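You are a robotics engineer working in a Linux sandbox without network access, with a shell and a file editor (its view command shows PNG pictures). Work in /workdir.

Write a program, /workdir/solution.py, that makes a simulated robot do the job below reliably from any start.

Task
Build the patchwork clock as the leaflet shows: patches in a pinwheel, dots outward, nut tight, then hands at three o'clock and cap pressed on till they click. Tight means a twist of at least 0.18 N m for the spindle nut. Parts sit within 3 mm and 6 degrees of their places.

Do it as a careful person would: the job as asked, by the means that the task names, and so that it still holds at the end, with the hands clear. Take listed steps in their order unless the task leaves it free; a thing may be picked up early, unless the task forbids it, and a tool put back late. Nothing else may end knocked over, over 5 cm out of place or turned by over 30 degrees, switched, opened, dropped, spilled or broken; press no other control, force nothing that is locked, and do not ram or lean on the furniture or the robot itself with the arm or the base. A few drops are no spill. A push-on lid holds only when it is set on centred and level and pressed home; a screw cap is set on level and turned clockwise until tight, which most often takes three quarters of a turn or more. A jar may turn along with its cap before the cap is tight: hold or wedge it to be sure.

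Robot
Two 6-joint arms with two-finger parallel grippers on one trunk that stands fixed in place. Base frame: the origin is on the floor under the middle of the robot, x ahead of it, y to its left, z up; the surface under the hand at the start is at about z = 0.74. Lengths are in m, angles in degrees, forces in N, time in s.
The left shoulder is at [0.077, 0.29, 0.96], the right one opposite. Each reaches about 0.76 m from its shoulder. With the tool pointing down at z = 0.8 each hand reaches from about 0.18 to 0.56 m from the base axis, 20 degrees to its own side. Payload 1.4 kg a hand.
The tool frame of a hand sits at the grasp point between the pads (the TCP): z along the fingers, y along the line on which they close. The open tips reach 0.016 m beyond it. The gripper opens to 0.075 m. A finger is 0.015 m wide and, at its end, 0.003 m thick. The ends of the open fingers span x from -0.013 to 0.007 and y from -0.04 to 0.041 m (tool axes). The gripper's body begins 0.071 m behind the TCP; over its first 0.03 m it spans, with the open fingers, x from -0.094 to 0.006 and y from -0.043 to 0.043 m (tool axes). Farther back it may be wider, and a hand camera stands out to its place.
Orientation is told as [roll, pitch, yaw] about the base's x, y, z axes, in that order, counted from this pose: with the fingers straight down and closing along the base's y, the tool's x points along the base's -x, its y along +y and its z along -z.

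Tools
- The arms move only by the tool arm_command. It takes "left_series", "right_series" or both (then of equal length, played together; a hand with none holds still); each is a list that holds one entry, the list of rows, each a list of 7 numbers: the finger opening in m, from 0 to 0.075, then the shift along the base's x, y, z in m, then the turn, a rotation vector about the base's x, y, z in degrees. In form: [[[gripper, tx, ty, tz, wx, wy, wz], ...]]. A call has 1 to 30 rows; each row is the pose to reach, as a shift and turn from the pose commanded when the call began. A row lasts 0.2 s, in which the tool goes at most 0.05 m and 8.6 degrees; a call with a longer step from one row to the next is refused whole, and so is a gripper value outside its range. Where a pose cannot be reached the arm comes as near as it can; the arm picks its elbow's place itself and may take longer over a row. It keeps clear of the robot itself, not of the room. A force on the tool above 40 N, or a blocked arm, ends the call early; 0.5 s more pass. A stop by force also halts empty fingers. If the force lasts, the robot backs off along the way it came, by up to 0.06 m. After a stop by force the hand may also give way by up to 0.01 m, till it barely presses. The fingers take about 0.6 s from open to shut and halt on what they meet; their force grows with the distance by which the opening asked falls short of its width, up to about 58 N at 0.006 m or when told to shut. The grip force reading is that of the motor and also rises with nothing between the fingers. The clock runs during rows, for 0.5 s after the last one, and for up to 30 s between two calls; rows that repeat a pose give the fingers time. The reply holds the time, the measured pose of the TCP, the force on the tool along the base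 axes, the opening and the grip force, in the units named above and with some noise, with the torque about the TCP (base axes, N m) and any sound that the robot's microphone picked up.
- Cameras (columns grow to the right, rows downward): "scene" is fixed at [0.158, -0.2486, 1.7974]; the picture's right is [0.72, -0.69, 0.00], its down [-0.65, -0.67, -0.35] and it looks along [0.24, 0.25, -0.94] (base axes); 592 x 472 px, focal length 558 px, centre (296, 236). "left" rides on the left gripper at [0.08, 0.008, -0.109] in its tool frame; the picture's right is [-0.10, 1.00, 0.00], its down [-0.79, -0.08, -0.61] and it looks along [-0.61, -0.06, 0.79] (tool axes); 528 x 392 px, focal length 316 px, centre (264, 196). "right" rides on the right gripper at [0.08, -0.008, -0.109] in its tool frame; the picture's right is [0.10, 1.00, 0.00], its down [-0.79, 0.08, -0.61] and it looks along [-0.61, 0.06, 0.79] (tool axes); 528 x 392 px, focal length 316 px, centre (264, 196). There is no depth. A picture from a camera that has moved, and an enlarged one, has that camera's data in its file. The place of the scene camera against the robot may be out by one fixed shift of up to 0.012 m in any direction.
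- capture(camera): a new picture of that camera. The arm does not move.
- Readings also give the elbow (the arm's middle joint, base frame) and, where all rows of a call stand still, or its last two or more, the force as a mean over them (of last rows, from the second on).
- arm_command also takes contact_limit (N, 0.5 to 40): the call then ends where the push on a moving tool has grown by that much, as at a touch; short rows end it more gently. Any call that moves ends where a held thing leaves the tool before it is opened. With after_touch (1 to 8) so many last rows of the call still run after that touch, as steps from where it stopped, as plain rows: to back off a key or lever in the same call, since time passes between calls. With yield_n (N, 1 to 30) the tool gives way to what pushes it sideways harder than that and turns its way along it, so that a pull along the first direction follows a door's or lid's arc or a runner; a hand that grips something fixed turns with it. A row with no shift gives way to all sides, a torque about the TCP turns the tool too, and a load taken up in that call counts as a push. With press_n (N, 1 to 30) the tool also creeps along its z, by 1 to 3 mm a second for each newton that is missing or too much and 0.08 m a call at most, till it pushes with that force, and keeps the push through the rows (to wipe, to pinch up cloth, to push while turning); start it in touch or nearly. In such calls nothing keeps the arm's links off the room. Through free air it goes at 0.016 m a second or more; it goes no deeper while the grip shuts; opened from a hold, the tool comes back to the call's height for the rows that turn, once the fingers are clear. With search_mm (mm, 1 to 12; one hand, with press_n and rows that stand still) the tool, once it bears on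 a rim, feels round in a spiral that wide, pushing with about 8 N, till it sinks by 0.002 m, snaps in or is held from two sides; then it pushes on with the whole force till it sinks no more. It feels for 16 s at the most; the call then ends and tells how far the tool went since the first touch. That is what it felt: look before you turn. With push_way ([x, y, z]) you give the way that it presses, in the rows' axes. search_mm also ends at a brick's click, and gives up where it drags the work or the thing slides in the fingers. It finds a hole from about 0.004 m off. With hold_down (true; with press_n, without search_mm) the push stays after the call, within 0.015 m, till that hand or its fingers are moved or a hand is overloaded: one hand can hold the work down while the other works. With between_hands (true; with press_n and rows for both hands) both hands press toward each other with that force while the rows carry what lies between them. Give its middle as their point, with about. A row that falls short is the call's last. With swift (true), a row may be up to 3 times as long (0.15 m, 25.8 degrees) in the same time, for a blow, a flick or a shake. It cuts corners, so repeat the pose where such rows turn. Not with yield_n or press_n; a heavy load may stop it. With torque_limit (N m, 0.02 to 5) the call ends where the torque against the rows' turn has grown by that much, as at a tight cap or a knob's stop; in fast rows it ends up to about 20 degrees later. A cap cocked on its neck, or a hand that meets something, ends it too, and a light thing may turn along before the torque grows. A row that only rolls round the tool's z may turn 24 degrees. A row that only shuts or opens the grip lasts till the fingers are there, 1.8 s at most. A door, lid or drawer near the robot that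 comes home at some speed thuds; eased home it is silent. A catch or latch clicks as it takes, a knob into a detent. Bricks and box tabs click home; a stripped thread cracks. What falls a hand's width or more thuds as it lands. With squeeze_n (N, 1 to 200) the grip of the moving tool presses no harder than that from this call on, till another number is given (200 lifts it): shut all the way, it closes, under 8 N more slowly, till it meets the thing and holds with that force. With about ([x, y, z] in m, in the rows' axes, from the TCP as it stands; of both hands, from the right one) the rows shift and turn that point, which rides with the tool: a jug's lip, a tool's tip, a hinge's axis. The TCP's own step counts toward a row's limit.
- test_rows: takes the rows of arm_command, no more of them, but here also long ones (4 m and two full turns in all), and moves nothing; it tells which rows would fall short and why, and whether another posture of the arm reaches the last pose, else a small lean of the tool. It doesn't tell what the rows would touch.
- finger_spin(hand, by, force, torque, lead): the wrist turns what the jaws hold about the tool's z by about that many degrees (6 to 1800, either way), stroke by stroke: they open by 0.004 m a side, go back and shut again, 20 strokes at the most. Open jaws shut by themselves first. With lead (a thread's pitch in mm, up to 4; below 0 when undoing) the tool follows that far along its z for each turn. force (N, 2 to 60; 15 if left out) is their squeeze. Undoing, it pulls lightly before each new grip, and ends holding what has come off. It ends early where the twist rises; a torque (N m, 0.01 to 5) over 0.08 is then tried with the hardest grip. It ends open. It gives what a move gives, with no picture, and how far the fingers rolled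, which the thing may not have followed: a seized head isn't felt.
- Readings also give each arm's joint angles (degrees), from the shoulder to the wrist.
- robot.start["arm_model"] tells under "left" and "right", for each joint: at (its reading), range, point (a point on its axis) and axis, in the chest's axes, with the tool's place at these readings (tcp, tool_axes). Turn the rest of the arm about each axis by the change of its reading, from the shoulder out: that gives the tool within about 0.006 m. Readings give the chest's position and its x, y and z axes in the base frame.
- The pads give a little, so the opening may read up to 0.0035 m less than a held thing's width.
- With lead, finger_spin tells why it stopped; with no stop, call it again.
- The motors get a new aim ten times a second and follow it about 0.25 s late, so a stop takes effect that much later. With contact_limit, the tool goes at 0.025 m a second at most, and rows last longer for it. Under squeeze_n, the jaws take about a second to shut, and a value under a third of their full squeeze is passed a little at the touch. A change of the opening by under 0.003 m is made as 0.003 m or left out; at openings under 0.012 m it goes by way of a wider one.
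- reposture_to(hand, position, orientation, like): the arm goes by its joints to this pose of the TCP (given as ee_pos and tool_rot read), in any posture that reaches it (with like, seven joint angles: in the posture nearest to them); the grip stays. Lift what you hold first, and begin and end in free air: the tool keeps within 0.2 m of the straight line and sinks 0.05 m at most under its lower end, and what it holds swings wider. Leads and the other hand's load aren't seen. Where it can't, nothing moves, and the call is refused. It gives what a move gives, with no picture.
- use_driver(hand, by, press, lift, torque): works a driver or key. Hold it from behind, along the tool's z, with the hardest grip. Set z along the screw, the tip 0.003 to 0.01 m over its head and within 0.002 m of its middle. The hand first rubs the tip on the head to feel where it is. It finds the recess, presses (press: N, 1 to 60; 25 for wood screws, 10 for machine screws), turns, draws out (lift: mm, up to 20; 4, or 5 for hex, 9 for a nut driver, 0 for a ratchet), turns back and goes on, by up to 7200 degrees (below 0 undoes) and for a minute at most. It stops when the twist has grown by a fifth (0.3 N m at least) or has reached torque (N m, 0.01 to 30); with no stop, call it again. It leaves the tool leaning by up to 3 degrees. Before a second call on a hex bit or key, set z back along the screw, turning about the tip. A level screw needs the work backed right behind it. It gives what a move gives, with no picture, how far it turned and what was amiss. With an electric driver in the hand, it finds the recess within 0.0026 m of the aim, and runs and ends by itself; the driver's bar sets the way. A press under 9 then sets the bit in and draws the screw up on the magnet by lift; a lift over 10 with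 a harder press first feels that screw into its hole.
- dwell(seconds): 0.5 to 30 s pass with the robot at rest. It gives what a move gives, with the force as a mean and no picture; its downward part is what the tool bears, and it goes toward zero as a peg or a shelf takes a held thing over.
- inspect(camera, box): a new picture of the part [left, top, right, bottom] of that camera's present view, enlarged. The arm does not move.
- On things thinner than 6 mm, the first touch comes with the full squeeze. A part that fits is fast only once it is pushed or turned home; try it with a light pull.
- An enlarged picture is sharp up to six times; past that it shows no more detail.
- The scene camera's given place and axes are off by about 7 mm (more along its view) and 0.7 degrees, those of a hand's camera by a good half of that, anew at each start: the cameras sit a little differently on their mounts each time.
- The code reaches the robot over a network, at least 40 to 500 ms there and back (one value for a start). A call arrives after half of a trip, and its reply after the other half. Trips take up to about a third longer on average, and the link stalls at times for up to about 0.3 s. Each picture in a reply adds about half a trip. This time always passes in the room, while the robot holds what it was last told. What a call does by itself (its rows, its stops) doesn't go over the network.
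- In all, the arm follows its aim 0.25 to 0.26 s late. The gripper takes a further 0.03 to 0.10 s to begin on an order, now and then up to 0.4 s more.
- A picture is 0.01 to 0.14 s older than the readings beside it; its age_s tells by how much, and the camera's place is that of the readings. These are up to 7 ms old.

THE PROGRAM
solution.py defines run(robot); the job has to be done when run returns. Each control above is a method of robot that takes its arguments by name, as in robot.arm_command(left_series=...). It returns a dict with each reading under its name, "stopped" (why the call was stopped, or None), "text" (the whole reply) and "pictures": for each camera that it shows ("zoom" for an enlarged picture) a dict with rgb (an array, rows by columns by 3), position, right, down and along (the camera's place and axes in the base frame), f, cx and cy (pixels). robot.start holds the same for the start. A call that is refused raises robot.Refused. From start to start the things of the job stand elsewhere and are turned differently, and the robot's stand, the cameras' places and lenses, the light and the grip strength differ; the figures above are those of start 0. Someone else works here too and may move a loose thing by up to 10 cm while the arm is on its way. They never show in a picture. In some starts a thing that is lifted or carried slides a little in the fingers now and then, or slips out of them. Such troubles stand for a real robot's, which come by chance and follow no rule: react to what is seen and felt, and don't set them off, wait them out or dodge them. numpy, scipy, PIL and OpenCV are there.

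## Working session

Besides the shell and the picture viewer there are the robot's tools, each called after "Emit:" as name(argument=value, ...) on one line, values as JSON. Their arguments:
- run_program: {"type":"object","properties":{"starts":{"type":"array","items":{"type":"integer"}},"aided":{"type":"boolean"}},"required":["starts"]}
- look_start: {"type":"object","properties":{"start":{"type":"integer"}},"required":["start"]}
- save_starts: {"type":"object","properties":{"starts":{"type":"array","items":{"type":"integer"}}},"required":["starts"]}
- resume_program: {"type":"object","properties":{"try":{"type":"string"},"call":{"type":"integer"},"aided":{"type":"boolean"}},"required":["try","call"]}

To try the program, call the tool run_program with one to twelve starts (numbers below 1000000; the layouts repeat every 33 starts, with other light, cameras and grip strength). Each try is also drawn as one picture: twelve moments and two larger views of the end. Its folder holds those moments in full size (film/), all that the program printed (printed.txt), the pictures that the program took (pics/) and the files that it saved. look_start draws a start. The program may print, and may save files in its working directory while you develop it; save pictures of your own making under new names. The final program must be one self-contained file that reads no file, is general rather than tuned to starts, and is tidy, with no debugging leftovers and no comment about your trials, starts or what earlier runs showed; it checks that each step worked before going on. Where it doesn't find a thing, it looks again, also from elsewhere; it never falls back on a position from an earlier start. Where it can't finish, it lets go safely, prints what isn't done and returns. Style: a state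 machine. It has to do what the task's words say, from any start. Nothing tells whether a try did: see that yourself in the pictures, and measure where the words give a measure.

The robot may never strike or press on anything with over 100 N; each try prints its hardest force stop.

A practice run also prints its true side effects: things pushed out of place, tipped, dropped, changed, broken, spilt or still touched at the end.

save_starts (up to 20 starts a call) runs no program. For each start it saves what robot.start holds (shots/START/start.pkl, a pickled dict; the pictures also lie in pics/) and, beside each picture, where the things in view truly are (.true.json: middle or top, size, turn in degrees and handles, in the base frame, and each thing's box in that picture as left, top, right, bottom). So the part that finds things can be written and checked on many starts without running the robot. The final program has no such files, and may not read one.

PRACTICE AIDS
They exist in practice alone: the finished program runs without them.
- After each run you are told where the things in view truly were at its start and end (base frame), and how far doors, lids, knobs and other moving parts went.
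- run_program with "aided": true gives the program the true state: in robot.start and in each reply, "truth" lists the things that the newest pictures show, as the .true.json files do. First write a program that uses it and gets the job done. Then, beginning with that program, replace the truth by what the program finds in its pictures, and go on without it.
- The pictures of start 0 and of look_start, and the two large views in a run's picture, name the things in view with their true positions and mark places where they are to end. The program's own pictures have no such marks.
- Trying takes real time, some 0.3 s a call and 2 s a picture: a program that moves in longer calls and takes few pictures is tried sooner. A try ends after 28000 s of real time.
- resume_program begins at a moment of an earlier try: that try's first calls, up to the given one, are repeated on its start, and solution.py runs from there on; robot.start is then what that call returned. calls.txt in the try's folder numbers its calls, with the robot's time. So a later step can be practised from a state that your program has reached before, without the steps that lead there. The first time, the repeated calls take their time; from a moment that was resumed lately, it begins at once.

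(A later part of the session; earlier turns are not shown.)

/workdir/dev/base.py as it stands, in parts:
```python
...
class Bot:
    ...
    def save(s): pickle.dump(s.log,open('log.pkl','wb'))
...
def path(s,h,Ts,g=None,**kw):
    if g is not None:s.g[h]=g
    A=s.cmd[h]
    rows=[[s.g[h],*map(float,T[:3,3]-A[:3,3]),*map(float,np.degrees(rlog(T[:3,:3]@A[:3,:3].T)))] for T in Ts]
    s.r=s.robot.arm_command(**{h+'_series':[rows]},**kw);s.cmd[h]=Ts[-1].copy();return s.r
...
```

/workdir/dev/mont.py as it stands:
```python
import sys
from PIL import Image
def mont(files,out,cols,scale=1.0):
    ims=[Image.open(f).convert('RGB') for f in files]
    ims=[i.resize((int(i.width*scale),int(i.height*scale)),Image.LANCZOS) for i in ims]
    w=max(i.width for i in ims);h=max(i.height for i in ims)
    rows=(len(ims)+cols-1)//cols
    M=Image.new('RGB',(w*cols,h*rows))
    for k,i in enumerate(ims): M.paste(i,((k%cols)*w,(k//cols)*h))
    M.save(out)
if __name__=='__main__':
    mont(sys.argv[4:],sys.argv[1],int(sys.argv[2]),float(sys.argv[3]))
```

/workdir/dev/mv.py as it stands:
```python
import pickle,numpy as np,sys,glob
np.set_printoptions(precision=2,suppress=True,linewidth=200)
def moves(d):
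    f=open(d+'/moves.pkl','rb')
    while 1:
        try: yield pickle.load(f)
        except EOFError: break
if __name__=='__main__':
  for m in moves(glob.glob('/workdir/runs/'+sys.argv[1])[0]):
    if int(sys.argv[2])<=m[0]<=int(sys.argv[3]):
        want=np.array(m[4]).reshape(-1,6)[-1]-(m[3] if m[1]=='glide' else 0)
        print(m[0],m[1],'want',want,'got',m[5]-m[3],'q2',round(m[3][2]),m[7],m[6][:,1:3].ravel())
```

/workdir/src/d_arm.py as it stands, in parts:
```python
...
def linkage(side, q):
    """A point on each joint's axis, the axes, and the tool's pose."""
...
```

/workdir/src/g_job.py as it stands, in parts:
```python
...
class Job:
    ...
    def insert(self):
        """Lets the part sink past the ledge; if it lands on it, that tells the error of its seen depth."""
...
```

```bash
cd /workdir && dev/tr 041_start142 575 612 . 200; echo; dev/tr 041_start145 490 525 . 200
```

```text
[575] RESULT red patch True 0.92 0.87 [-0.03 0.35 0.51 0.21 0.02 0.12]
[575] STATE choose t 544.10
[575] PART teal patch 1
[575] STATE verify t 544.10
[578] identify teal patch False 0.52 0.52 1.00 0.52 [401.06 333.14 748.91] 14.09
[578] identify teal patch True 0.52 0.52 1.00 0.47 [402.46 332.79 746.87] 14.59
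[581] identify teal patch False 0.61 0.61 1.00 0.61 [400.93 334.87 743.13] 8.90
[581] identify teal patch True 0.63 0.63 1.00 0.58 [400.81 334.93 743.3] 8.94
[584] identify teal patch False 0.81 0.81 1.00 0.81 [400.57 334.31 747.35] 10.56
[584] identify teal patch True 0.81 0.81 1.00 0.76 [400.57 334.31 747.35] 10.56
[584] STATE plan t 556.60
[584] plan left 3.42 open 72.10 [0. -12.6 26.58] q [16.4 26.18 125.16 17.37 -31.7 -60.77] pitch 24.00
[584] STATE approach t 556.60
[587] approach 0.78 [0. 0. 0.14 -0.43 -0.17 0.05] [0.66 -0.68 -2.65 0. 0. 0.] 0.00
[587] STATE pick t 563.80
[589] steer [4.87 -0.06 3.76 0.11 -1.17 -0.28]
[591] steer [-0.18 -0.07 1.88 0.91 0.35 -0.16]
[593] steer [1.33 -1.56 -2.02 0.25 -0.16 -0.14]
[595] steer [0.48 -0.11 -0.57 -1.09 -0.7 -0.31]
[598] held 0.79 0.86 [-0.12 -0.13 0.05 0.48 -0.18 -0.] w 54.80
[598] STATE carry t 576.10
[598] seating left 3.85 open 72.42 [40.5 -40.5 0.]
[598] staging left 3.40 open 72.42 [280. 0. 746.]
[598] STATE bring t 576.10
[601] held 0.51 0.82 [4.21 4.88 -0.35 -15.14 2.37 -4.87] w 54.50
[602] TROUBLE the clock has moved, or the teal patch has slid in the fingers
[602] STATE recover t 582.90
[603] STATE set_down t 585.60
[605] TROUBLE the teal patch is not in the fingers
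[605] STATE recover t 591.80
[606] STATE set_down t 593.80
[608] TROUBLE the teal patch is not in the fingers
[608] STATE recover t 596.80
[609] STATE set_down t 598.70
[611] TROUBLE the teal patch is not in the fingers
[611] STATE recover t 601.70
[612] STATE set_down t 603.60

[493] approach 0.87 [0. 0. 0. 0. 0. -0.09] [0.26 -1.64 -1.52 -0.82 0.29 -0.] 0.00
[493] STATE pick t 636.10
[495] steer [3.43 3.56 1.84 0.7 -0.61 -0.19]
[497] steer [0.34 0.11 1.83 0. -0. -0.23]
[499] steer [2.85 4.25 1.3 0.75 -0.66 0.39]
[501] steer [-6.13 -7.34 -7.59 -1.97 1.51 -0.7]
[504] steer [0.21 1.51 3.96 0.42 -0.11 0.06]
[507] steer [-9.82 -7.45 -6.28 -1.13 1.19 0.87]
[509] steer [1.27 3.1 2.95 0.41 -0.4 0.49]
[511] steer [-2.77 -2.06 -5.34 -0.97 0.77 0.5]
[513] steer [2.52 2.24 3.34 0.07 -0.76 0.56]
[515] steer [0.08 -0.04 -0.58 -0.59 -0.05 0.51]
[517] TROUBLE the strip 4 is not in the fingers
[517] STATE recover t 664.60
[518] STATE set_down t 666.40
[521] TROUBLE the strip 4 is not in the fingers
[521] STATE recover t 675.60
[522] STATE set_down t 677.80
[524] TROUBLE the strip 4 is not in the fingers
[524] STATE recover t 681.20
[525] STATE set_down t 683.40
```

```bash
cd /workdir && dev/tr 041_start143 905 945 . 220; cat src/d_arm.py
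```

```text
[906] held 0.75 0.66 [0.28 0.01 -0.74 0.05 -0.04 -0.02] w 23.10
[907] insert [1.41 1.11 -16.67 1.13 -1.01 -0.] gap -4.33 depth 0.00 sight [0.6 0.42 -0.68]
[907] STATE align t 1144.60
[907] seat [1.41 1.11 -16.67 1.13 -1.01 -0.] ledge 10.50 gap 6.17 aside 2.74 F [-2.4 -1.9 -0.6]
[909] seat [-0.24 -0.7 -14.3 0.42 -0.36 0.] ledge 10.50 gap 3.80 aside 0.52 F [3.6 3.4 -1.2]
[911] seat [0.18 -0.31 -12.68 0.5 -0.49 -0.] ledge 10.50 gap 2.18 aside 0.80 F [0.4 0.4 -0.1]
[913] seat [-0.06 -0.01 -12.69 0.65 -0.41 -0.] ledge 10.50 gap 2.19 aside 0.72 F [-0.4 0.1 -0.3]
[915] seat [-0.2 -0.07 -12.68 0.6 -0.38 -0.] ledge 10.50 gap 2.18 aside 0.57 F [0. -0.9 0.7]
[917] seat [-0.51 -0.34 -12.74 0.58 -0.34 -0.] ledge 10.50 gap 2.24 aside 0.18 F [1.3 -0.1 0.6]
[917] STATE insert t 1156.20
[918] sank 2.24 2 [0.06 0.42 0.09 -0.02 -0.1 0.08] [-1.31 -0.93 -4.21] [3.1 1.3 3.9]
[920] sank 0 5 [-0.06 0.2 -0.15 0.14 0. 0.01] [0.03 -0.71 -1.13] [-4. -4. 5.6]
[922] held 0.75 0.65 [-0.14 -0.07 0.14 -0.14 -0.54 0.04] w 22.90
[923] insert [-0.36 -0. -9.1 0.41 -0.25 0.] gap -1.40 depth 0.00 sight [0.6 0.43 -0.67]
[923] STATE screw t 1163.10
[923] finger gap 11.22
[924] KEY stopped in row 12 (right hand) the torque grew by the amount asked; the commanded pose is now the measured one
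[924] TEXT stopped in row 12 (right hand): the torque grew by the amount asked; the commanded pose is now the measured one
[925] stroke stopped 1 [41.92 67.99 34.79 73.39 -16.39 -70.59] [0.26 -0.18 0.02]
[925] STATE tighten t 1170.00
[926] tighten -72.81 0.06 lag [0.2 4.73 1.34 1.54 -0.52 -1.11] [-4.7 -5.8 10.7] w 22.90 gap 9.85
[927] tighten -74.90 0.09 lag [0.36 5.01 0.84 1.7 -0.27 -1.11] [-5.3 -6.9 10.1] w 22.90 gap 10.17
[928] tighten -76.79 0.07 lag [-0.32 5.19 0.52 1.69 0.48 -1.3] [-7.5 -7. 10.] w 22.90 gap 10.28
[929] tighten -78.81 0.05 lag [0.35 5.47 0. 2. -0.57 -1.37] [0. 1.2 12.6] w 22.90 gap 10.55
[929] STATE regrip t 1174.80
[930] KEY stops so far 1, the hardest at 45 N
[930] KEY stopped in row 2 (right hand) the force on the tool passed its limit at 45 N (the readings are from after the stop); the commanded
[930] TEXT stops so far: 1, the hardest at 45 N
[930] TEXT stopped in row 2 (right hand): the force on the tool passed its limit at 45 N (the readings are from after the stop); the commanded pose is now the measured one
[931] TEXT stops so far: 1, the hardest at 45 N
[931] TROUBLE the right arm was stopped: stopped in row 2 (right hand): the force on the tool passed its limit at 45 N (the readings are from after the stop); the commanded pose is now the measured one
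[931] STATE recover t 1176.80
[931] STATE release t 1176.80
[932] TEXT stops so far: 1, the hardest at 45 N
[933] TEXT stops so far: 1, the hardest at 45 N
[934] TEXT stops so far: 1, the hardest at 45 N
[935] TEXT stops so far: 1, the hardest at 45 N
[937] RESULT nut False 0.77 0.89 [-0.05 0.09 9.18 0.83 0.93 0.]
[938] STATE choose t 1183.70
[938] PART nut 3
[938] STATE verify t 1183.70
[938] STATE plan t 1183.70
[938] STATE regrip t 1183.70
[939] TEXT stops so far: 1, the hardest at 45 N
[940] TEXT stops so far: 1, the hardest at 45 N
[941] TEXT stops so far: 1, the hardest at 45 N
[942] TEXT stops so far: 1, the hardest at 45 N
[944] nut 0.67 [-0.06 -0.16 27.] 26.82 0.63 clock [455.52 51.69 770.04] 3.05
[945] TEXT stops so far: 1, the hardest at 45 N
from c_vision import *  #DEV


# ---------------------------------------------------------------- the arms

LOWEST = np.array([-120, -80, 24, -85, -85, -115])
HIGHEST = np.array([120, 112, 168, 85, 85, 115])
# The leads that keep a joint sliding and creeping, and the least one-row pulse that moves it; forward, then backward.
SLIDING = np.array([[0.55, 1.6, 0.85, 1.4, 1.3, 0.9], [0.55, 2.0, 1.2, 1.35, 1.3, 0.95]])
CREEPING = np.array([[0.6, 1.8, 0.85, 1.2, 1.25, 0.85], [0.6, 2.5, 1.15, 1.35, 1.25, 0.9]])
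BREAKAWAY = np.array([[0.9, 2.5, 1.3, 1.4, 1.6, 1.1], [0.9, 3.1, 1.5, 1.3, 1.6, 1.1]])
PULSE_GAIN = np.array([0.55, 0.85, 0.85, 0.45, 0.5, 0.55])
STIFFNESS = np.array([80, 80, 80, 10, 10, 10]) * DEG
WIDE_OPEN = 75.0
TIPS = 12 * Z  # the point between the fingertips, in the tool's frame


class Trouble(Exception):
    """A step did not work."""


class Stopped(Trouble):
    """A move was ended early by what the arm felt."""


def linkage(side, q):
    """A point on each joint's axis, the axes, and the tool's pose."""
    R1 = rz(q[0])
    R2 = R1 @ ry(q[1])
    R3 = R2 @ ry(q[2] - 90)
    R4 = R3 @ ry(q[3] - 90)
    R5 = R4 @ rx(q[4])
    R = R5 @ rz(q[5]) @ DOWN
    points = np.cumsum([(60, 300 * side, 960), R1[:, 0] * 20, R2[:, 2] * 264, R3 @ (245, 0, 60),
                        R4[:, 2] * -74, (0, 0, 0), R @ (44, 0, 166.3)], axis=0)
    return points[:6], np.array([Z, R1[:, 1], R1[:, 1], R1[:, 1], R4[:, 0], R5[:, 2]]), pose(R, points[6])


def forward(side, q):
    return linkage(side, q)[2]


def inverse(side, T):
    """The joint angles that give a pose of the tool, or None if it is too far away."""
    upper, fore = 264, math.hypot(245, 60)
    wrist = T[:3, 3] - T[:3, :3] @ (44, 0, 166.3) - (60, 300 * side, 960)
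    swing = math.atan2(wrist[1], wrist[0]) / DEG
    M = rz(-swing) @ T[:3, :3] @ DOWN
    pitch = math.atan2(M[0, 2], M[2, 2])
    out, up = math.hypot(*wrist[:2]) + 74 * math.sin(pitch) - 20, wrist[2] + 74 * math.cos(pitch)
    bend = (out ** 2 + up ** 2 - upper ** 2 - fore ** 2) / (2 * upper * fore)
    if abs(bend) > 1:
        return None
    bend = math.acos(bend)
    shoulder = math.atan2(out, up) - math.atan2(fore * math.sin(bend), upper + fore * math.cos(bend))
    elbow = bend + math.atan2(60, 245)
    return np.array([swing * DEG, shoulder, elbow, pitch + math.pi - shoulder - elbow,
                     math.atan2(-M[1, 2], math.hypot(M[1, 0], M[1, 1])), math.atan2(M[1, 0], M[1, 1])]) / DEG


def jacobian(side, q, point):
    points, axes, _ = linkage(side, q)
    return np.c_[np.cross(axes, point - points) * DEG, axes].T


def drag(leads, direction):
    return np.where(direction > 0, *leads) * np.clip(direction / 0.03, -1, 1)


def camera_pose(picture):
    u, _, v = np.linalg.svd(np.array([picture["right"], picture["down"], picture["along"]]).T)
    return pose(u @ v, np.array(picture["position"]) * 1000)


class Arm:
    """One arm, steered joint by joint so that each joint's friction can be allowed for."""

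    def __init__(self, robot, name):
        self.robot, self.name, self.side = robot, name, 1 if name == "left" else -1
        self.sliding, self.creeping, self.breakaway = SLIDING.copy(), CREEPING.copy(), BREAKAWAY.copy()
        self.offsets, self.boost, self.bracing = np.zeros(6), np.zeros(6), {-1: 0.0, 0: 0.0, 1: 0.0}
        self.opening, self.clicked = WIDE_OPEN, False
        self._read(robot.start)
        self.aim, self.first_picture = self.q, robot.start["pictures"][name]
        self.mount = inv(self.tool) @ camera_pose(self.first_picture)
        self.rest = inverse(self.side, pose(DOWN, (250, 400 * self.side, 970)))

    def _read(self, reply):
        def reading(key):
            return np.array(reply[f"{self.name}_{key}"], float)

        roll, pitch, yaw = reading("tool_rot")
        T = pose(rz(yaw) @ ry(pitch) @ rx(roll) @ DOWN, reading("ee_pos") * 1000)
        q = (np.delete(reading("joint angles"), 2) - (0, 0, 0, 0, 90, 0)) * (-self.side, 1, 1, 1, self.side, self.side)
        J = jacobian(self.side, q, T[:3, 3])
        self.q = q + np.linalg.solve(J.T @ J + 4 * np.eye(6), J.T @ step_between(forward(self.side, q), T))
        self.width, self.twist = 1000 * float(reading("grip_width")), reading("ft_torque")[2]
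        self.force, self.torque = reading("ft_force"), reading("ft_torque")  #DEV
        self.clicked |= any(sound in str(reply.get("heard")) for sound in ("snap", "click"))
        heard(self, reply)  #DEV

    @property
    def tool(self):
        return self.tool_at(self.q)

    @property
    def tips(self):
        return apply(self.tool, TIPS)

    @property
    def camera(self):
        return self.tool @ self.mount

    def tool_at(self, q):
        return forward(self.side, q + self.offsets)

    def joints_for(self, T):
        q = inverse(self.side, T)
        if q is None or (q - self.offsets < LOWEST).any() or (q - self.offsets > HIGHEST).any():
            return None
        return q - self.offsets

    def jacobian(self, point):
        return jacobian(self.side, self.q + self.offsets, point)

    def lead_for(self, point, force, q):
        """How far the joints' aims must lead at some angles to push a point down with a force."""
        return -force / 1000 / DEG * jacobian(self.side, q + self.offsets, point)[2] / STIFFNESS

    def synchronise(self):
        """Aims the arm at where it stands, so that the aim is known."""
        T = forward(self.side, self.q)
        R = T[:3, :3] @ DOWN
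        angles = [math.atan2(R[2, 1], R[2, 2]) / DEG, -math.asin(R[2, 0]) / DEG, math.atan2(R[1, 0], R[0, 0]) / DEG]
        self.aim = self.q
        self._read(self.robot.reposture_to(hand=self.name, position=(T[:3, 3] / 1000).tolist(), orientation=angles))

    def spaced(self, start, targets, pace=44.0, turn_pace=7.8):
        """The targets, with rows put between them so that none is too long."""
        rows = []
        for target in targets:
            step = np.abs(target - start).max() / 15
            for q in (start, target):
                speed = jacobian(self.side, q, forward(self.side, q)[:3, 3]) @ (target - start)
                step = max(step, norm(speed[:3]) / pace, norm(speed[3:]) / turn_pace)
            rows += list(np.linspace(start, target, int(step) + 2)[1:])
            start = target
        return rows

    def play(self, aims, **options):
        """Aims the joints at each of the given angles in turn, a row each."""
        aims = self.spaced(self.aim, np.clip(aims, LOWEST - 3, HIGHEST + 3))
        while aims:
            start, rows = forward(self.side, self.aim), []
            while aims and len(rows) < 30 and not (rows and norm(rows[-1][4:]) > 165):
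                self.aim = aims.pop(0)
                step = step_between(start, forward(self.side, self.aim))
                rows.append([self.opening / 1000, *(step[:3] / 1000).tolist(), *step[3:].tolist()])
            reply = self.robot.arm_command(**{f"{self.name}_series": [rows]}, **options)
            self._read(reply)
            if reply["stopped"] or "out of reach" in reply["text"]:
                self.synchronise()
                aims = self.spaced(self.aim, aims)
            if reply["stopped"]:
                raise Stopped(f"the {self.name} arm was stopped: {reply['stopped']}")

    def sinking(self, point):
        """How a point that rides with the tool moves for each millimetre that the shoulder alone lowers it."""
        way = self.jacobian(point)[:3, 1]
        return way / -way[2]

    def sink(self, point, depth, force):
        """Lowers a point from the shoulder by a depth, pushes with a force and eases off; tells how far it sank."""
        before, shoulder, rate = self.q, np.eye(6)[1], self.jacobian(point)[2]
        start, lead = before + drag(self.sliding, shoulder), self.lead_for(point, force, before)
        end = start - shoulder * depth / rate[1]
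        self.play([*np.linspace(start, end, 3), *np.linspace(end, end + lead, 4 + int(force / 6))[1:], end + lead])
        note("  sank", depth, force, self.q - before, self.jacobian(point)[:3] @ (self.q - before), self.force)  #DEV
        self.play([self.q])
        return rate @ (before - self.q)

    def circling(self, point, step, count):
        """Joint angles that take the tool clockwise round and down a thread through a point, as far as it can go."""
        path, tool = [], shifted(self.tool, -point)
        for turned in step * np.arange(1, count + 1):
            q = self.joints_for(pose(rz(-turned), point - Z * THREAD_LEAD * turned / 360) @ tool)
            if q is None or (q < LOWEST + 4).any():
                break
            path.append(q)
        return path

    def bear_along(self, path, point, force, **options):
        """Moves through joint angles while pushing a point down; the push stays."""
        steps = np.diff(path, axis=0, prepend=[self.q])
        aims = [q + drag(self.sliding, step) + self.lead_for(point, force, q) for q, step in zip(path, steps)]
        self.play(aims + aims[-1:], **options)

    def glide(self, targets, pace=30.0, free=True):
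        """Moves through joint targets with a lead against friction, which moves in free air refine."""
        if np.abs(targets - self.q).max() < 6:
            path, leads, usual = np.linspace(self.q, targets[-1], 6)[1:], self.creeping, CREEPING
        else:
            path, leads, usual = np.array(self.spaced(self.q, targets, pace, 6.5)), self.sliding, SLIDING
        steps = np.diff(path, axis=0, prepend=[self.q])
        aims = list(path + drag(leads, steps))
        q0 = self.q  #DEV
        self.play([self.q + 0.7 * drag(leads, steps[0])] + aims + [aims[-1], path[-1]])
        moved("glide", self, q0, path, leads.copy(), free)  #DEV
        if free:
            for joint in np.flatnonzero(np.abs(steps[-3:].sum(0)) * (np.abs(steps[-1]) > 0.1) > 0.8):
                way = int(steps[-1, joint] < 0)
                leads[way, joint] += 0.25 * np.clip((path[-1] - self.q)[joint] * (1 - 2 * way), -0.6, 0.6)
            np.clip(leads, 0.4 * usual, 1.8 * usual, out=leads)

    def line_to(self, T, pace=12.0, free=True):
        start = self.tool
        step = step_between(start, T)
        shares = np.linspace(0, 1, int(max(norm(step[:3]) / pace, norm(step[3:]) / 6)) + 2)[1:]
        path = [inverse(self.side, stepped(start, step * share)) for share in shares]
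        if any(q is None for q in path):
            raise Trouble("a straight move is out of reach")
        self.glide([q - self.offsets for q in path], pace * 1.2, free)

    def nudge(self, change, free=True):
        """Moves joints by less than their dead bands, with a pulse of one row."""
        start, sign = self.q, np.sign(change) * (np.abs(change) > 0.025)
        boost = np.maximum(self.boost * sign, 0) * (not free)
        pulse = sign * (np.where(sign > 0, *self.breakaway) + boost + np.abs(change) / PULSE_GAIN)
        # A jerk of the shoulder shakes a stretched elbow loose, unless that is braced against it.
        pulse[2] += self.bracing[sign[1]]
        self.play([start, start + pulse, start + change])
        if not sign[2]:
            self.bracing[sign[1]] = np.clip(pulse[2] - 0.4 * np.clip(self.q[2] - start[2], -1.2, 1.2), -1, 1)
        self.boost = sign * np.minimum(boost + 0.3, 1.2) * ((self.q - start) * sign < 0.3 * np.abs(change))
        moved("nudge", self, start, change, self.breakaway.copy(), free)  #DEV
        if free:
            for joint in np.flatnonzero(sign):
                short = (start + change - self.q)[joint] * sign[joint] / PULSE_GAIN[joint]
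                self.breakaway[int(sign[joint] < 0), joint] += 0.5 * np.clip(short, -0.6, 0.6)
            self.breakaway = np.clip(self.breakaway, 0.5 * BREAKAWAY, 1.9 * BREAKAWAY)

    def correct(self, point, error, tolerance, free=True):
        """Moves a point that rides with the tool by a small step, with the finest joints that will do."""
        if norm(error[:3]) > 10 or norm(error[3:]) > 5:
            self.line_to(stepped(pose(p=point), error) @ shifted(self.tool, -point), 8, free)
            return
        J, wanted = self.jacobian(point) / tolerance[:, None], error / tolerance
        for joints in ([3, 4], [3, 4, 5], [0, 3, 4, 5], [1, 3, 4], [1, 3, 4, 5], [0, 1, 3, 4, 5], list(range(6))):
            change, A = np.zeros(6), J[:, joints]
            change[joints] = np.linalg.solve(A.T @ A + 0.01 * np.eye(len(joints)), A.T @ wanted)
            if np.abs(J @ change - wanted).max() < 0.85:
                break
        if np.abs(change).max() > 1.5:
            self.glide([self.q + change], 8, free)
        else:
            self.nudge(change, free)

    def open_to(self, opening):
        self.opening = min(opening, WIDE_OPEN)
        self.play([self.q] * 3)

    def grip(self, squeeze):
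        self.opening, self.clicked = 0.0, False
        self.play([self.q] * 7, squeeze_n=squeeze)

    def _view(self, picture):
        return View(picture, self.camera, gripper_hulls(self.width, inv(self.mount)))

    def shows(self, points):
        return self._view(self.first_picture).shows(points)

    def look(self):
        return self._view(self.robot.capture(camera=self.name)["pictures"][self.name])

    def zoom(self, points, margin):
        """An enlarged picture that holds some points of the room and a margin round them."""
        full, points = self.first_picture, apply(inv(self.camera), points)
        centre = np.array([full["cx"], full["cy"]])
        pixels = full["f"] * points[:, :2] / np.maximum(points[:, 2:], 1) + centre
        half = np.ptp(pixels, axis=0) / 2 + margin * full["f"] / max(points[:, 2].mean(), 1)
        half = centre * np.clip((half / centre).max(), 1 / 6, 1)
        middle = np.clip((pixels.min(0) + pixels.max(0)) / 2, half, 2 * centre - half)
        box = [round(value) for value in (*(middle - half), *(middle + half))]
        return self._view(self.robot.inspect(camera=self.name, box=box)["pictures"]["zoom"])


def fit_offsets(arms, sightings):
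    """Sets the joint offsets and camera tilts with which all sightings of the clock agree; gives the misfit."""
    tips = pose(p=15 * Z)

    def settings(x, arm):
        own = x[4:].reshape(2, 9)[arms.index(arm)]
        return own[:6], tips @ pose(turn(own[6:])) @ inv(tips) @ arm.mount

    def residuals(x):
        clock, rows = pose(rz(x[3]), x[:3] + CLOCK_FLOOR * Z), []
        for arm, q, T in sightings:
            offsets, mount = settings(x, arm)
            rows += list(step_between(clock, forward(arm.side, q + offsets) @ mount @ T) * (1, 1, 1, 4, 4, 4))
        return np.r_[rows, x[2] / 0.3, x[4:] / np.tile([2] * 6 + [0.4] * 3, 2)]

    if any(sum(seen is arm for seen, _, _ in sightings) < 2 for arm in arms):
        raise Trouble("too few views of the clock")
    arm, q, T = sightings[0]
    first = arm.tool_at(q) @ arm.mount @ T
    result = least_squares(residuals, np.r_[first[:2, 3], 0, yaw_of(first), np.zeros(18)], loss="soft_l1", f_scale=2)
    for arm in arms:
        arm.offsets, arm.mount = settings(result.x, arm)
    note("offsets", result.x, result.fun[:6 * len(sightings)].reshape(-1, 6).std(0))  #DEV
    return np.abs(result.fun[:6 * len(sightings)]).max()
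```

```bash
cd /workdir && cat dev/dm.py | head -30; python3 dev/dm.py 041_start142 595 606; cat src/trace_dev.py
```

```text
import sys,glob,os
from mont import mont
# dm.py rundir from to [pattern] [step]
d=glob.glob('/workdir/runs/'+sys.argv[1])[0];a,b=int(sys.argv[2]),int(sys.argv[3]);pat=sys.argv[4] if len(sys.argv)>4 else ''
F=[f for f in sorted(glob.glob(d+'/dbg/*.jpg')) if a<=int(os.path.basename(f).split('_')[0])<=b and pat in os.path.basename(f)]
n=int(sys.argv[5]) if len(sys.argv)>5 else 9
if len(F)>n: F=[F[round(i*(len(F)-1)/(n-1))] for i in range(n)]
mont(F,'/workdir/dev/m1.png',3 if n<=9 else 4,1.0 if n<=9 else .75)
import numpy as np, cv2, os, time, pickle
np.set_printoptions(precision=2,suppress=True,linewidth=250)
TR={'f':None,'calls':0,'t':0,'n':0,'truth':{},'skip':()}
KEYS=set(['stopped','text','time_s','chest position','chest axes','pictures','arm_model','truth']+[a+b for a in('left_','right_') for b in('ee_pos','tool_rot','ft_force','ft_torque','grip_width','finger_force','joint angles','elbow')])
def note(*a):
    if TR['f'] is None: TR['f']=open('trace.txt','w',buffering=1)
    print(f"[{TR['calls']}]",*[f'{x:.2f}' if isinstance(x,float) else x for x in a],file=TR['f'])
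def heard(arm,reply):
    TR['t']=reply.get('time_s')
    for k in reply:
        if k not in KEYS: KEYS.add(k);note('   KEY',k,str(reply[k])[:100])
    for l in reply['text'].split('\n'):
        if l and not l.startswith(('left_','right_','time_s','chest','left joints allow','right joints allow')): note('   TEXT',l[:400])
def show(tag,*fits,view=None):
    if not TR.get('pics'): return
    v=view or fits[0].view;im=v.rgb.copy()
    for k,f in enumerate(fits):
        e=f.edges
        for u,q,d in zip(e.pixels,e.quality,e.offset):
            im[int(round(u[1])),int(round(u[0]))]=c=(0,255,255) if q>.15 and abs(d)<1.5*f.noise else (255,0,255)
            if v.f>400: cv2.circle(im,tuple(int(x) for x in np.rint(u*8)),5,c,-1,cv2.LINE_AA,3)
    t=f"{TR['calls']} {tag} "+' '.join(f'{f.score:.2f}' for f in fits)
    cv2.putText(im,t,(3,385),0,.5,(0,0,0),3);cv2.putText(im,t,(3,385),0,.5,(255,255,255))
    os.makedirs('dbg',exist_ok=True);TR['n']+=1
    cv2.imwrite(f"dbg/{TR['calls']:04d}_{TR['n']%100:02d}_{tag.replace(' ','-')}.jpg",im[...,::-1],[cv2.IMWRITE_JPEG_QUALITY,90,cv2.IMWRITE_JPEG_SAMPLING_FACTOR,cv2.IMWRITE_JPEG_SAMPLING_FACTOR_444])
def keep(tag,**kw):
    if not TR.get('pics'): return
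    os.makedirs('keep',exist_ok=True)
    for k,v in kw.items():
        if hasattr(v,'rgb'): kw[k]=dict(rgb=v.rgb,f=v.f,cx=v.centre[0]+.5,cy=v.centre[1]+.5,camera=v.camera,gripper=[(h.corners,h.planes,h.black) for h in v.gripper],blockers=[(h.corners,h.planes,h.black) for h in v.blockers])
    pickle.dump(kw,open(f"keep/{TR['calls']:04d}_{tag.replace(' ','-')}.pkl",'wb'))
class Counted:
    def __init__(s,robot): s._r=robot;s.start=robot.start;s.Refused=robot.Refused
    def __getattr__(s,k):
        f=getattr(s._r,k)
        def g(**kw):
            TR['calls']+=1;r=f(**kw)
            for t in r.get('truth') or []: TR['truth'][t['name']]=t;TR.setdefault('all',{})[(t['name'],*np.round(t['centre'],2))]=t
            return r
        return g
class _P(pickle.Pickler):
    def persistent_id(s,o): return 'robot' if isinstance(o,Counted) else None
def checkpoint(job,state):
    note('STATE',state.__name__,'t',TR['t'],'cpu',time.process_time())
    t=TR['truth']
    if job.bench.parts[0].attempts and all(k in t for k in('clock board','centre square')):
        y=float((t['centre square']['yaw']-t['clock board']['yaw']+45)%90-45)
        if y!=TR.get('sq'): TR['sq']=y;note('  TRUE square',y,'clock',t['clock board']['yaw'],job.part and job.part.name,'before',state.__name__)
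    os.makedirs('ck',exist_ok=True)
    for a in job.arms: a.first_picture['rgb']=None
    with open(f"ck/{TR['calls']:04d}_{state.__name__}.pkl",'wb') as f: _P(f).dump(job)
    for a in job.arms: a.first_picture['rgb']=np.zeros((392,528,3),np.uint8)
    if TR.get('hook'): TR['hook'](job,state)
def restore(path,robot):
    class U(pickle.Unpickler):
        def persistent_load(s,i): return robot
    job=U(open(path,'rb')).load();n,st=os.path.basename(path)[:-4].split('_',1);TR['calls']=int(n)
    import e_world
    for a in job.arms: a.first_picture['rgb']=np.zeros((392,528,3),np.uint8)
    for p,q in zip(job.bench.parts,e_world.parts_in_order()):
        for k,v in vars(q).items():
            if k in('shape','seats','tips','ledges','body','hub') or not hasattr(p,k): setattr(p,k,v)
    fresh=e_world.Bench()
    for k,v in vars(fresh).items():
        if k.endswith('shape') or not hasattr(job.bench,k): setattr(job.bench,k,v)
    if robot is not None:
        import g_job
        st0=robot.start;robot.start=pickle.load(open('/workdir/shots/0/start.pkl','rb'));j=g_job.Job(robot);robot.start=st0
        for o,n in [(job,j)]+list(zip(job.arms,j.arms)):
            for k,v in vars(n).items():
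                if not hasattr(o,k): setattr(o,k,v)
    return job,getattr(job,st,None)
def dump_world(job):
    from a_geometry import yaw_of,tilt_of,apply
    for p in job.bench.parts:
        note('   ',p.name,*((apply(p.T,p.shape.middle),yaw_of(p.T),tilt_of(p.T)) if p.T is not None else ('missing',)))
def tell_choice(job,tag,c,T):
    if c.arm is None: return note(tag,'none')
    note(tag,c.arm.name,float(c.cost),'open',float(c.opening),c.T[:3,3],*(('q',c.arm.joints_for(T@c.T),'pitch',float(np.degrees(np.arctan2(-c.T[2,0],-c.T[2,2])))) if T is not None else ()))
def moved(kind,arm,q0,what,par,free):
    with open('moves.pkl','ab') as f: pickle.dump((TR['calls'],kind,arm.name,q0,what,arm.q,par,free,arm.force,arm.torque),f)
```

View /workdir/dev/m1.png

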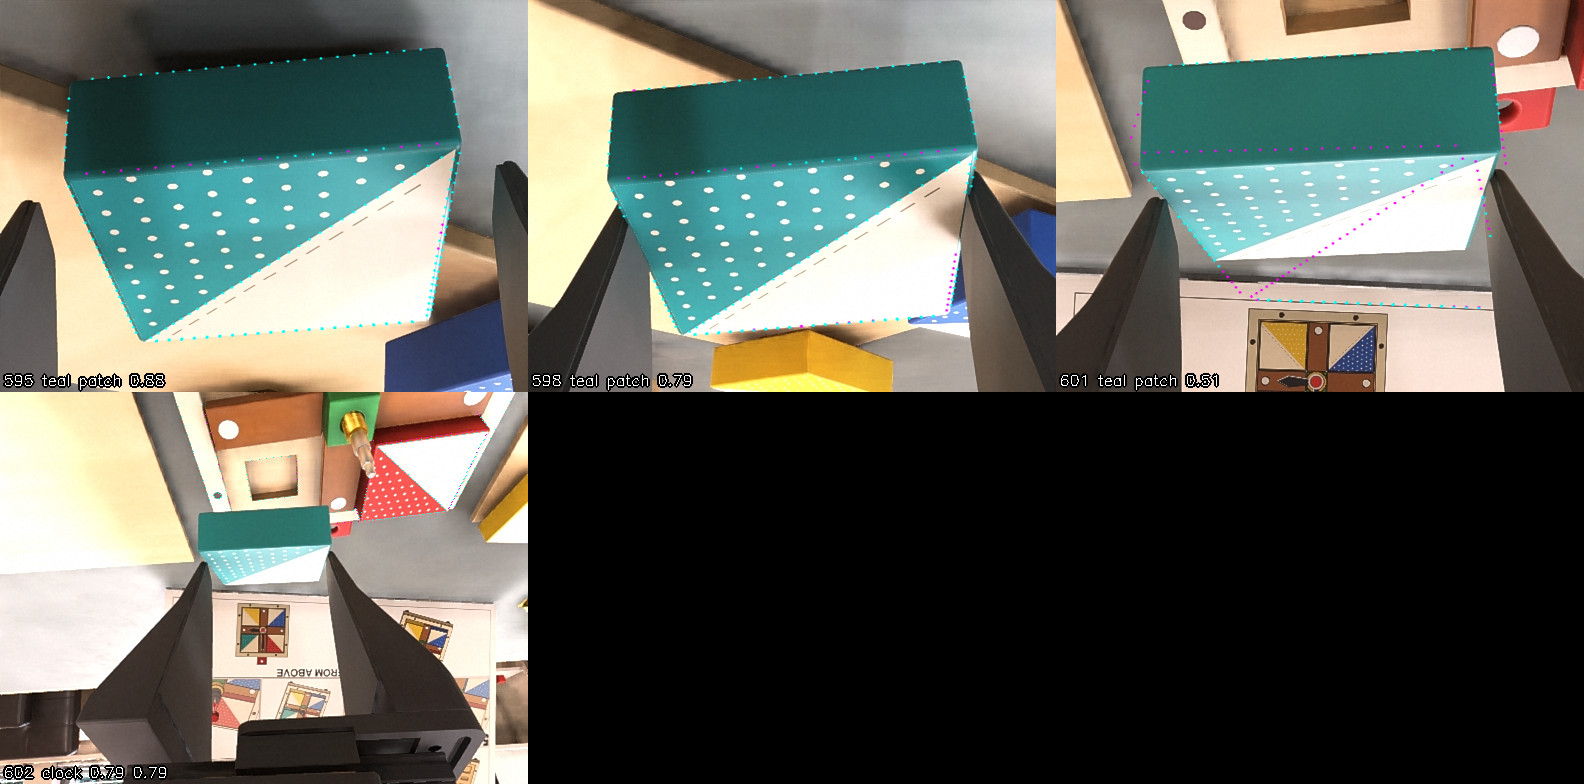

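```bash
cd /workdir && python3 dev/dm.py 041_start145 490 520; dev/tr 041_start145 457 494 . 170 | grep -v "steer"; python3 dev/mv.py 041_start145 493 517 | cut -c1-220
```

```text
[457] RESULT strip 3 True 0.92 0.90 [-0.18 0.15 0.4 -0.23 -0.2 -0.06]
[457] STATE choose t 573.00
[457] PART strip 4 1
[457] STATE verify t 573.00
[457] STATE plan t 573.00
[457] plan right 5.38 open 38.60 [-1.81 0. 18.54] q [3.02 59.17 63.94 43.8 0.28 -0.86] pitch 18.00
[457] STATE approach t 573.00
[462] approach 0.84 [0. 0. 0. -0. -0. 0.11] [0.85 1.87 -0.25 -0.29 -0.26 0.] 0.00
[462] STATE pick t 584.90
[483] held 0.83 0.73 [-0.01 -0.1 0. 0.26 -0.02 0.05] w 21.40
[483] STATE carry t 608.60
[483] seating none
[483] staging right 1.93 open 38.75 [280. -80. 746.]
[483] STATE set_down t 608.60
[487] set down [-5.28 -4.58 -1.93 -0.97 1.3 0.01] [-1.3 -2.2 8.2]
[489] STATE choose t 625.70
[489] PART strip 4 2
[489] STATE verify t 625.70
[489] STATE plan t 625.70
[489] plan right 1.85 open 38.60 [1.03 0. 18.31] q [42.2 25.86 126.24 35.69 -11.71 -105.89] pitch 12.00
[489] STATE approach t 625.70
[493] approach 0.87 [0. 0. 0. 0. 0. -0.09] [0.26 -1.64 -1.52 -0.82 0.29 -0.] 0.00
[493] STATE pick t 636.10
494 glide want [-0.6   2.55  1.52 -4.79 -0.38 -0.35] got [-0.56  2.87  1.69 -4.38 -0.47 -0.28] q2 124 True [1.84 0.92 2.5  1.46]
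496 nudge want [ 0.    0.    0.   -1.09  0.06  0.  ] got [-0.09 -0.01  0.04 -0.97  0.08  0.09] q2 126 True [2.66 1.3  3.75 1.5 ]
498 glide want [-0.29  1.37  0.42 -1.8  -0.    0.06] got [-0.39  1.97  0.73 -1.71 -0.09  0.01] q2 126 False [1.76 0.88 2.5  1.46]
500 nudge want [ 0.   -0.28  0.   -0.88  0.35  0.  ] got [-0.03 -1.81 -0.01 -1.61  0.5  -0.01] q2 127 True [2.66 1.3  3.75 1.5 ]
502 glide want [ 0.04  1.54 -0.07  1.13 -0.37 -0.76] got [-0.    2.3  -0.02  0.68 -0.6  -0.8 ] q2 127 True [1.76 0.88 2.5  1.46]
505 nudge want [ 0.   -0.8   0.    0.39  0.3   0.  ] got [-0.08 -2.1  -0.01  0.09  0.22  0.11] q2 127 True [2.66 1.3  3.45 1.5 ]
508 glide want [ 0.25  0.31  1.61 -0.41 -0.03  0.64] got [ 0.25  0.81  1.76 -0.43 -0.03  0.38] q2 127 True [1.61 0.88 2.5  1.46]
510 nudge want [ 0.   -0.61  0.   -0.17  0.42  0.  ] got [ 0.08 -1.78  0.02 -0.03  0.18  0.01] q2 128 True [2.66 1.3  3.15 1.5 ]
512 nudge want [ 0.    1.1   0.   -0.1   0.12  0.  ] got [ 0.05  1.84  0.01 -0.02  0.32 -0.01] q2 128 True [2.66 1.3  2.85 1.5 ]
514 nudge want [ 0.   -0.7   0.   -0.17 -0.05  0.  ] got [-0.24 -0.88  0.   -0.1  -0.01  0.01] q2 128 True [2.36 1.3  2.85 1.5 ]
517 glide want [ 0.68 -3.98 -1.93  6.03  0.03 -0.69] got [ 0.71 -3.97 -2.24  5.92  0.09 -1.38] q2 128 False [1.49 0.72 1.69 1.36]
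```

View /workdir/dev/m1.png

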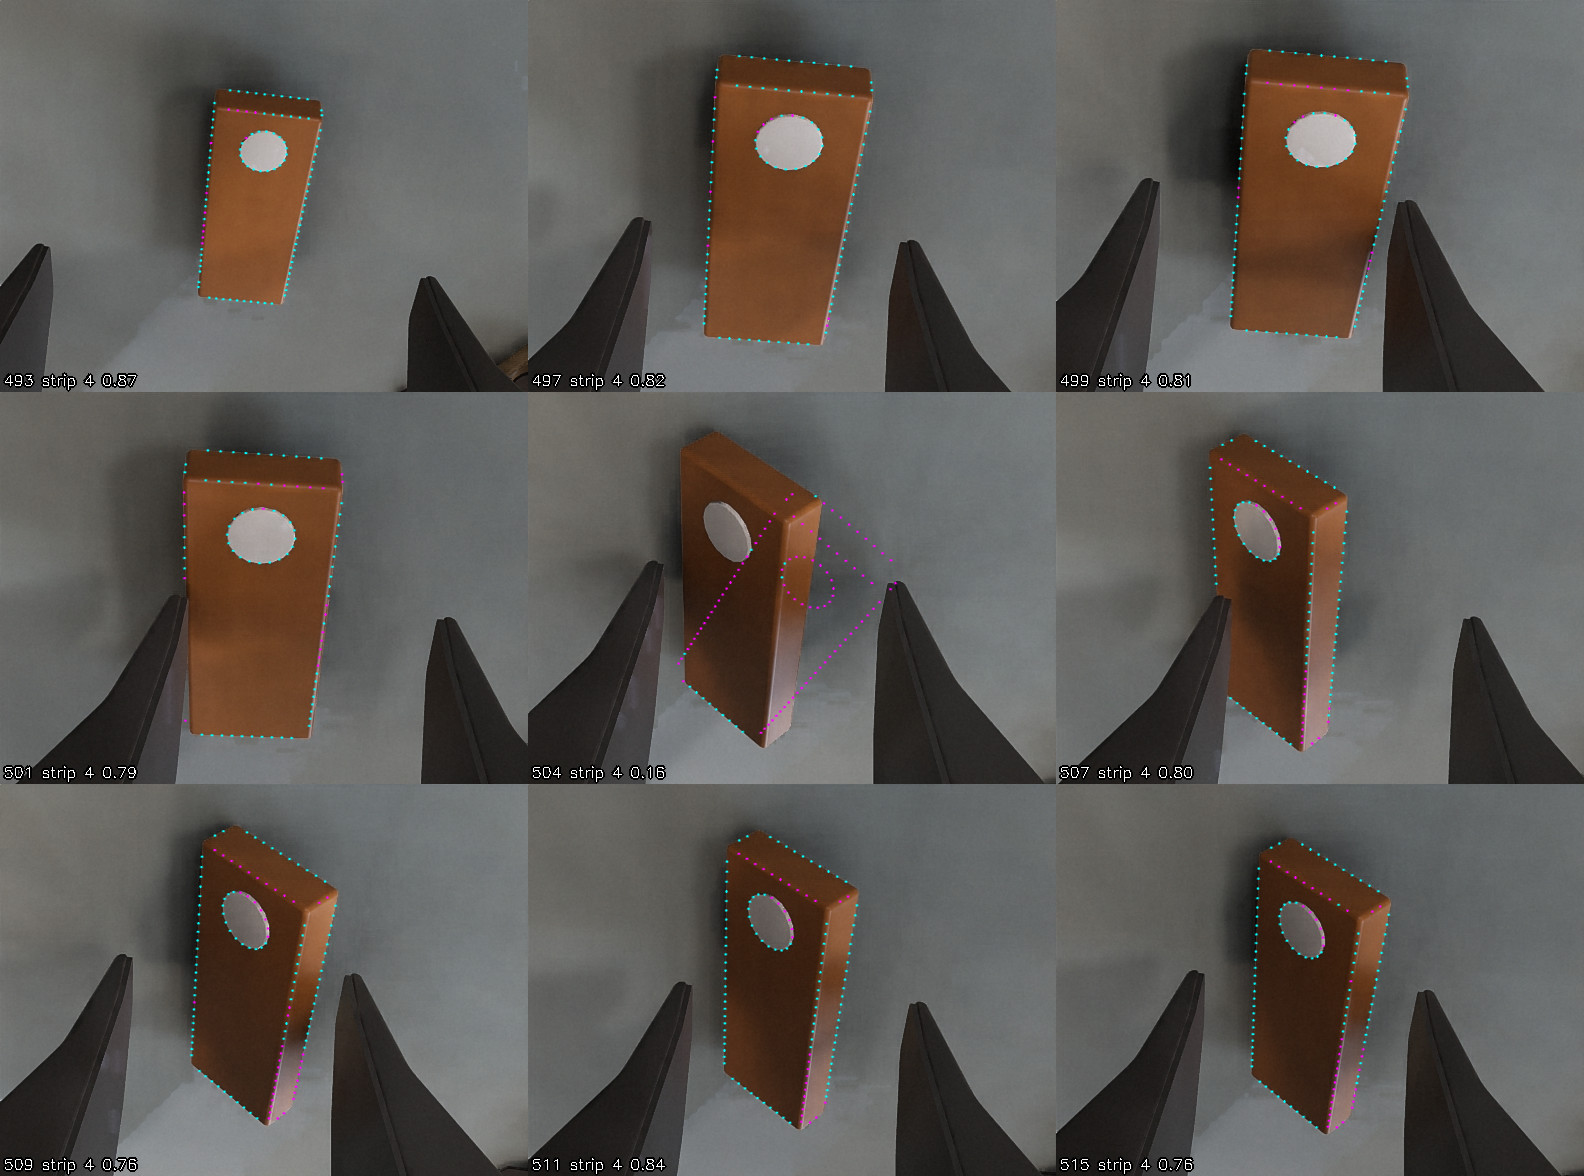

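```bash
cd /workdir && cat dev/mv.py; cat dev/gl.py; cat > dev/nudgefit.py <<'E'
import sys,glob,pickle
sys.path.insert(0,'/workdir/src')
from g_job import *
def load(d):
    f=open(d+'/moves.pkl','rb');o=[]
    while True:
        try:o.append(pickle.load(f))
        except EOFError:return o
R=[]
for k,d in enumerate(sorted(glob.glob('/workdir/runs/'+sys.argv[1]+'*'))):
    for c,kind,name,q0,what,q1,par,free,F,Tq in load(d):
        if kind=='nudge' and free:
            side=1 if name=='left' else -1
            pts,_,T=linkage(side,q0)
            r=[norm((p-pts[1])[:2])*np.sign((p-pts[1])@rz(q0[0])[:,0]) for p in (pts[2],pts[3],T[:3,3])]
            for j in range(6):
                if abs(what[j])>0.025:
                    s=np.sign(what[j]);pulse=par[int(s<0),j]+abs(what[j])/PULSE_GAIN[j]
                    R.append((k*2+(side<0),j,s,pulse,(q1-q0)[j]*s,abs(what[j]),*r,*q0))
R=np.array(R);np.save('/workdir/dev/nudges.npy',R)
for j in range(5):
  for s in (1,-1):
    m=(R[:,1]==j)&(R[:,2]==s);D=R[m]
    print('joint',j,'dir',s,len(D))
    for lo,hi in ((0,280),(280,330),(330,380),(380,420),(420,460),(460,600)):
        E=D[(D[:,7]>=lo)&(D[:,7]<hi)]
        if len(E)>8:
            mv=E[E[:,4]>0.05]
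            g,b=np.polyfit(mv[:,3],mv[:,4],1) if len(mv)>5 else (0,0)
            print(f'   reach {lo}-{hi} n {len(E)} err mean {np.mean(E[:,4]-E[:,5]):.2f} sd {np.std(E[:,4]-E[:,5]):.2f} breakaway {np.median(E[:,3]-E[:,4]/PULSE_GAIN[j]):.2f} gain {g:.2f} stuck {np.mean(E[:,4]<0.05):.2f} want {np.median(E[:,5]):.2f}')
E
python3 dev/nudgefit.py 041
```

```text
import pickle,numpy as np,sys,glob
np.set_printoptions(precision=2,suppress=True,linewidth=200)
def moves(d):
    f=open(d+'/moves.pkl','rb')
    while 1:
        try: yield pickle.load(f)
        except EOFError: break
if __name__=='__main__':
  for m in moves(glob.glob('/workdir/runs/'+sys.argv[1])[0]):
    if int(sys.argv[2])<=m[0]<=int(sys.argv[3]):
        want=np.array(m[4]).reshape(-1,6)[-1]-(m[3] if m[1]=='glide' else 0)
        print(m[0],m[1],'want',want,'got',m[5]-m[3],'q2',round(m[3][2]),m[7],m[6][:,1:3].ravel())
from mv import *
import sys;sys.path.insert(0,'/workdir/src')
R=[]
for d in sorted(glob.glob('/workdir/runs/'+sys.argv[1]+'*')):
    prev=None
    for m in moves(d):
        if m[1]=='glide':
            path=np.array(m[4]);want=path[-1]-m[3]
            R.append((len(path),want,m[5]-m[3],m[6],m[7],m[3],d))
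n=np.array([r[0] for r in R]);W=np.array([r[1] for r in R]);G=np.array([r[2] for r in R]);free=np.array([r[4] for r in R]);Q=np.array([r[5] for r in R])
print(np.bincount(np.minimum(n,12)))
for j in range(6):
  for sg in(1,-1):
    out=[]
    for lo,hi in((1,1),(2,2),(3,4),(5,8),(9,99)):
      for a,b in((0.2,0.7),(0.7,1.4),(1.4,2.5),(2.5,999)):
        k=(n>=lo)&(n<=hi)&(W[:,j]*sg>a)&(W[:,j]*sg<=b)&free
        if k.sum()>7: e=(G-W)[k,j]*sg;out.append(f'n{lo}>{a}:{e.mean():+.2f}±{e.std():.2f}({k.sum()})')
    print(j,sg,' '.join(out))
joint 0 dir 1 71
   reach 420-460 n 24 err mean 0.04 sd 0.06 breakaway 0.74 gain 0.46 stuck 0.04 want 0.37
   reach 460-600 n 34 err mean 0.00 sd 0.07 breakaway 0.84 gain 0.56 stuck 0.12 want 0.22
joint 0 dir -1 42
   reach 420-460 n 14 err mean 0.07 sd 0.12 breakaway 0.78 gain 0.79 stuck 0.07 want 0.37
   reach 460-600 n 17 err mean 0.02 sd 0.08 breakaway 0.92 gain 0.50 stuck 0.12 want 0.30
joint 1 dir 1 610
   reach 0-280 n 9 err mean 0.42 sd 0.29 breakaway 2.21 gain 1.06 stuck 0.00 want 0.45
   reach 280-330 n 16 err mean 0.28 sd 0.25 breakaway 2.14 gain 0.78 stuck 0.00 want 0.31
   reach 330-380 n 45 err mean 0.18 sd 0.19 breakaway 2.37 gain 0.73 stuck 0.02 want 0.34
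   reach 380-420 n 67 err mean 0.01 sd 0.23 breakaway 2.59 gain 0.50 stuck 0.07 want 0.37
   reach 420-460 n 176 err mean -0.00 sd 0.26 breakaway 2.74 gain 0.65 stuck 0.10 want 0.35
   reach 460-600 n 297 err mean -0.07 sd 0.27 breakaway 2.85 gain 0.47 stuck 0.20 want 0.34
joint 1 dir -1 279
   reach 280-330 n 17 err mean 0.36 sd 0.48 breakaway 2.77 gain 1.10 stuck 0.00 want 0.41
   reach 330-380 n 22 err mean 0.10 sd 0.21 breakaway 3.25 gain 0.88 stuck 0.05 want 0.22
   reach 380-420 n 31 err mean 0.03 sd 0.27 breakaway 3.35 gain 0.65 stuck 0.16 want 0.22
   reach 420-460 n 68 err mean -0.08 sd 0.18 breakaway 3.45 gain 0.51 stuck 0.43 want 0.17
   reach 460-600 n 134 err mean -0.08 sd 0.22 breakaway 3.62 gain 0.48 stuck 0.42 want 0.21
joint 2 dir 1 0
joint 2 dir -1 0
joint 3 dir 1 554
   reach 330-380 n 32 err mean -0.02 sd 0.15 breakaway 1.68 gain 0.37 stuck 0.28 want 0.19
   reach 380-420 n 55 err mean -0.07 sd 0.20 breakaway 1.73 gain 0.34 stuck 0.38 want 0.22
   reach 420-460 n 178 err mean -0.04 sd 0.26 breakaway 1.74 gain 0.27 stuck 0.26 want 0.19
   reach 460-600 n 276 err mean 0.02 sd 0.23 breakaway 1.62 gain 0.46 stuck 0.28 want 0.21
joint 3 dir -1 953
   reach 0-280 n 26 err mean 0.00 sd 0.22 breakaway 1.91 gain 0.48 stuck 0.12 want 0.46
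   reach 280-330 n 52 err mean -0.14 sd 0.24 breakaway 2.03 gain 0.40 stuck 0.31 want 0.42
   reach 330-380 n 88 err mean -0.05 sd 0.18 breakaway 1.93 gain 0.31 stuck 0.11 want 0.35
   reach 380-420 n 97 err mean 0.00 sd 0.18 breakaway 1.65 gain 0.38 stuck 0.18 want 0.24
   reach 420-460 n 277 err mean -0.01 sd 0.19 breakaway 1.71 gain 0.39 stuck 0.26 want 0.23
   reach 460-600 n 413 err mean 0.02 sd 0.24 breakaway 1.71 gain 0.27 stuck 0.21 want 0.25
joint 4 dir 1 566
   reach 0-280 n 16 err mean -0.02 sd 0.13 breakaway 1.59 gain 0.48 stuck 0.12 want 0.28
   reach 280-330 n 27 err mean 0.00 sd 0.07 breakaway 1.56 gain 0.51 stuck 0.26 want 0.14
   reach 330-380 n 48 err mean 0.01 sd 0.09 breakaway 1.58 gain 0.55 stuck 0.27 want 0.11
   reach 380-420 n 55 err mean -0.00 sd 0.06 breakaway 1.62 gain 0.45 stuck 0.20 want 0.12
   reach 420-460 n 173 err mean 0.00 sd 0.08 breakaway 1.61 gain 0.44 stuck 0.18 want 0.13
   reach 460-600 n 247 err mean -0.00 sd 0.08 breakaway 1.57 gain 0.44 stuck 0.20 want 0.13
joint 4 dir -1 645
   reach 0-280 n 16 err mean -0.01 sd 0.05 breakaway 1.63 gain 0.41 stuck 0.19 want 0.13
   reach 280-330 n 21 err mean 0.03 sd 0.10 breakaway 1.62 gain 0.51 stuck 0.10 want 0.11
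   reach 330-380 n 60 err mean -0.01 sd 0.07 breakaway 1.66 gain 0.46 stuck 0.13 want 0.19
   reach 380-420 n 65 err mean -0.02 sd 0.13 breakaway 1.67 gain 0.33 stuck 0.22 want 0.17
   reach 420-460 n 204 err mean -0.00 sd 0.08 breakaway 1.62 gain 0.44 stuck 0.21 want 0.14
   reach 460-600 n 279 err mean 0.00 sd 0.10 breakaway 1.59 gain 0.42 stuck 0.21 want 0.12
```

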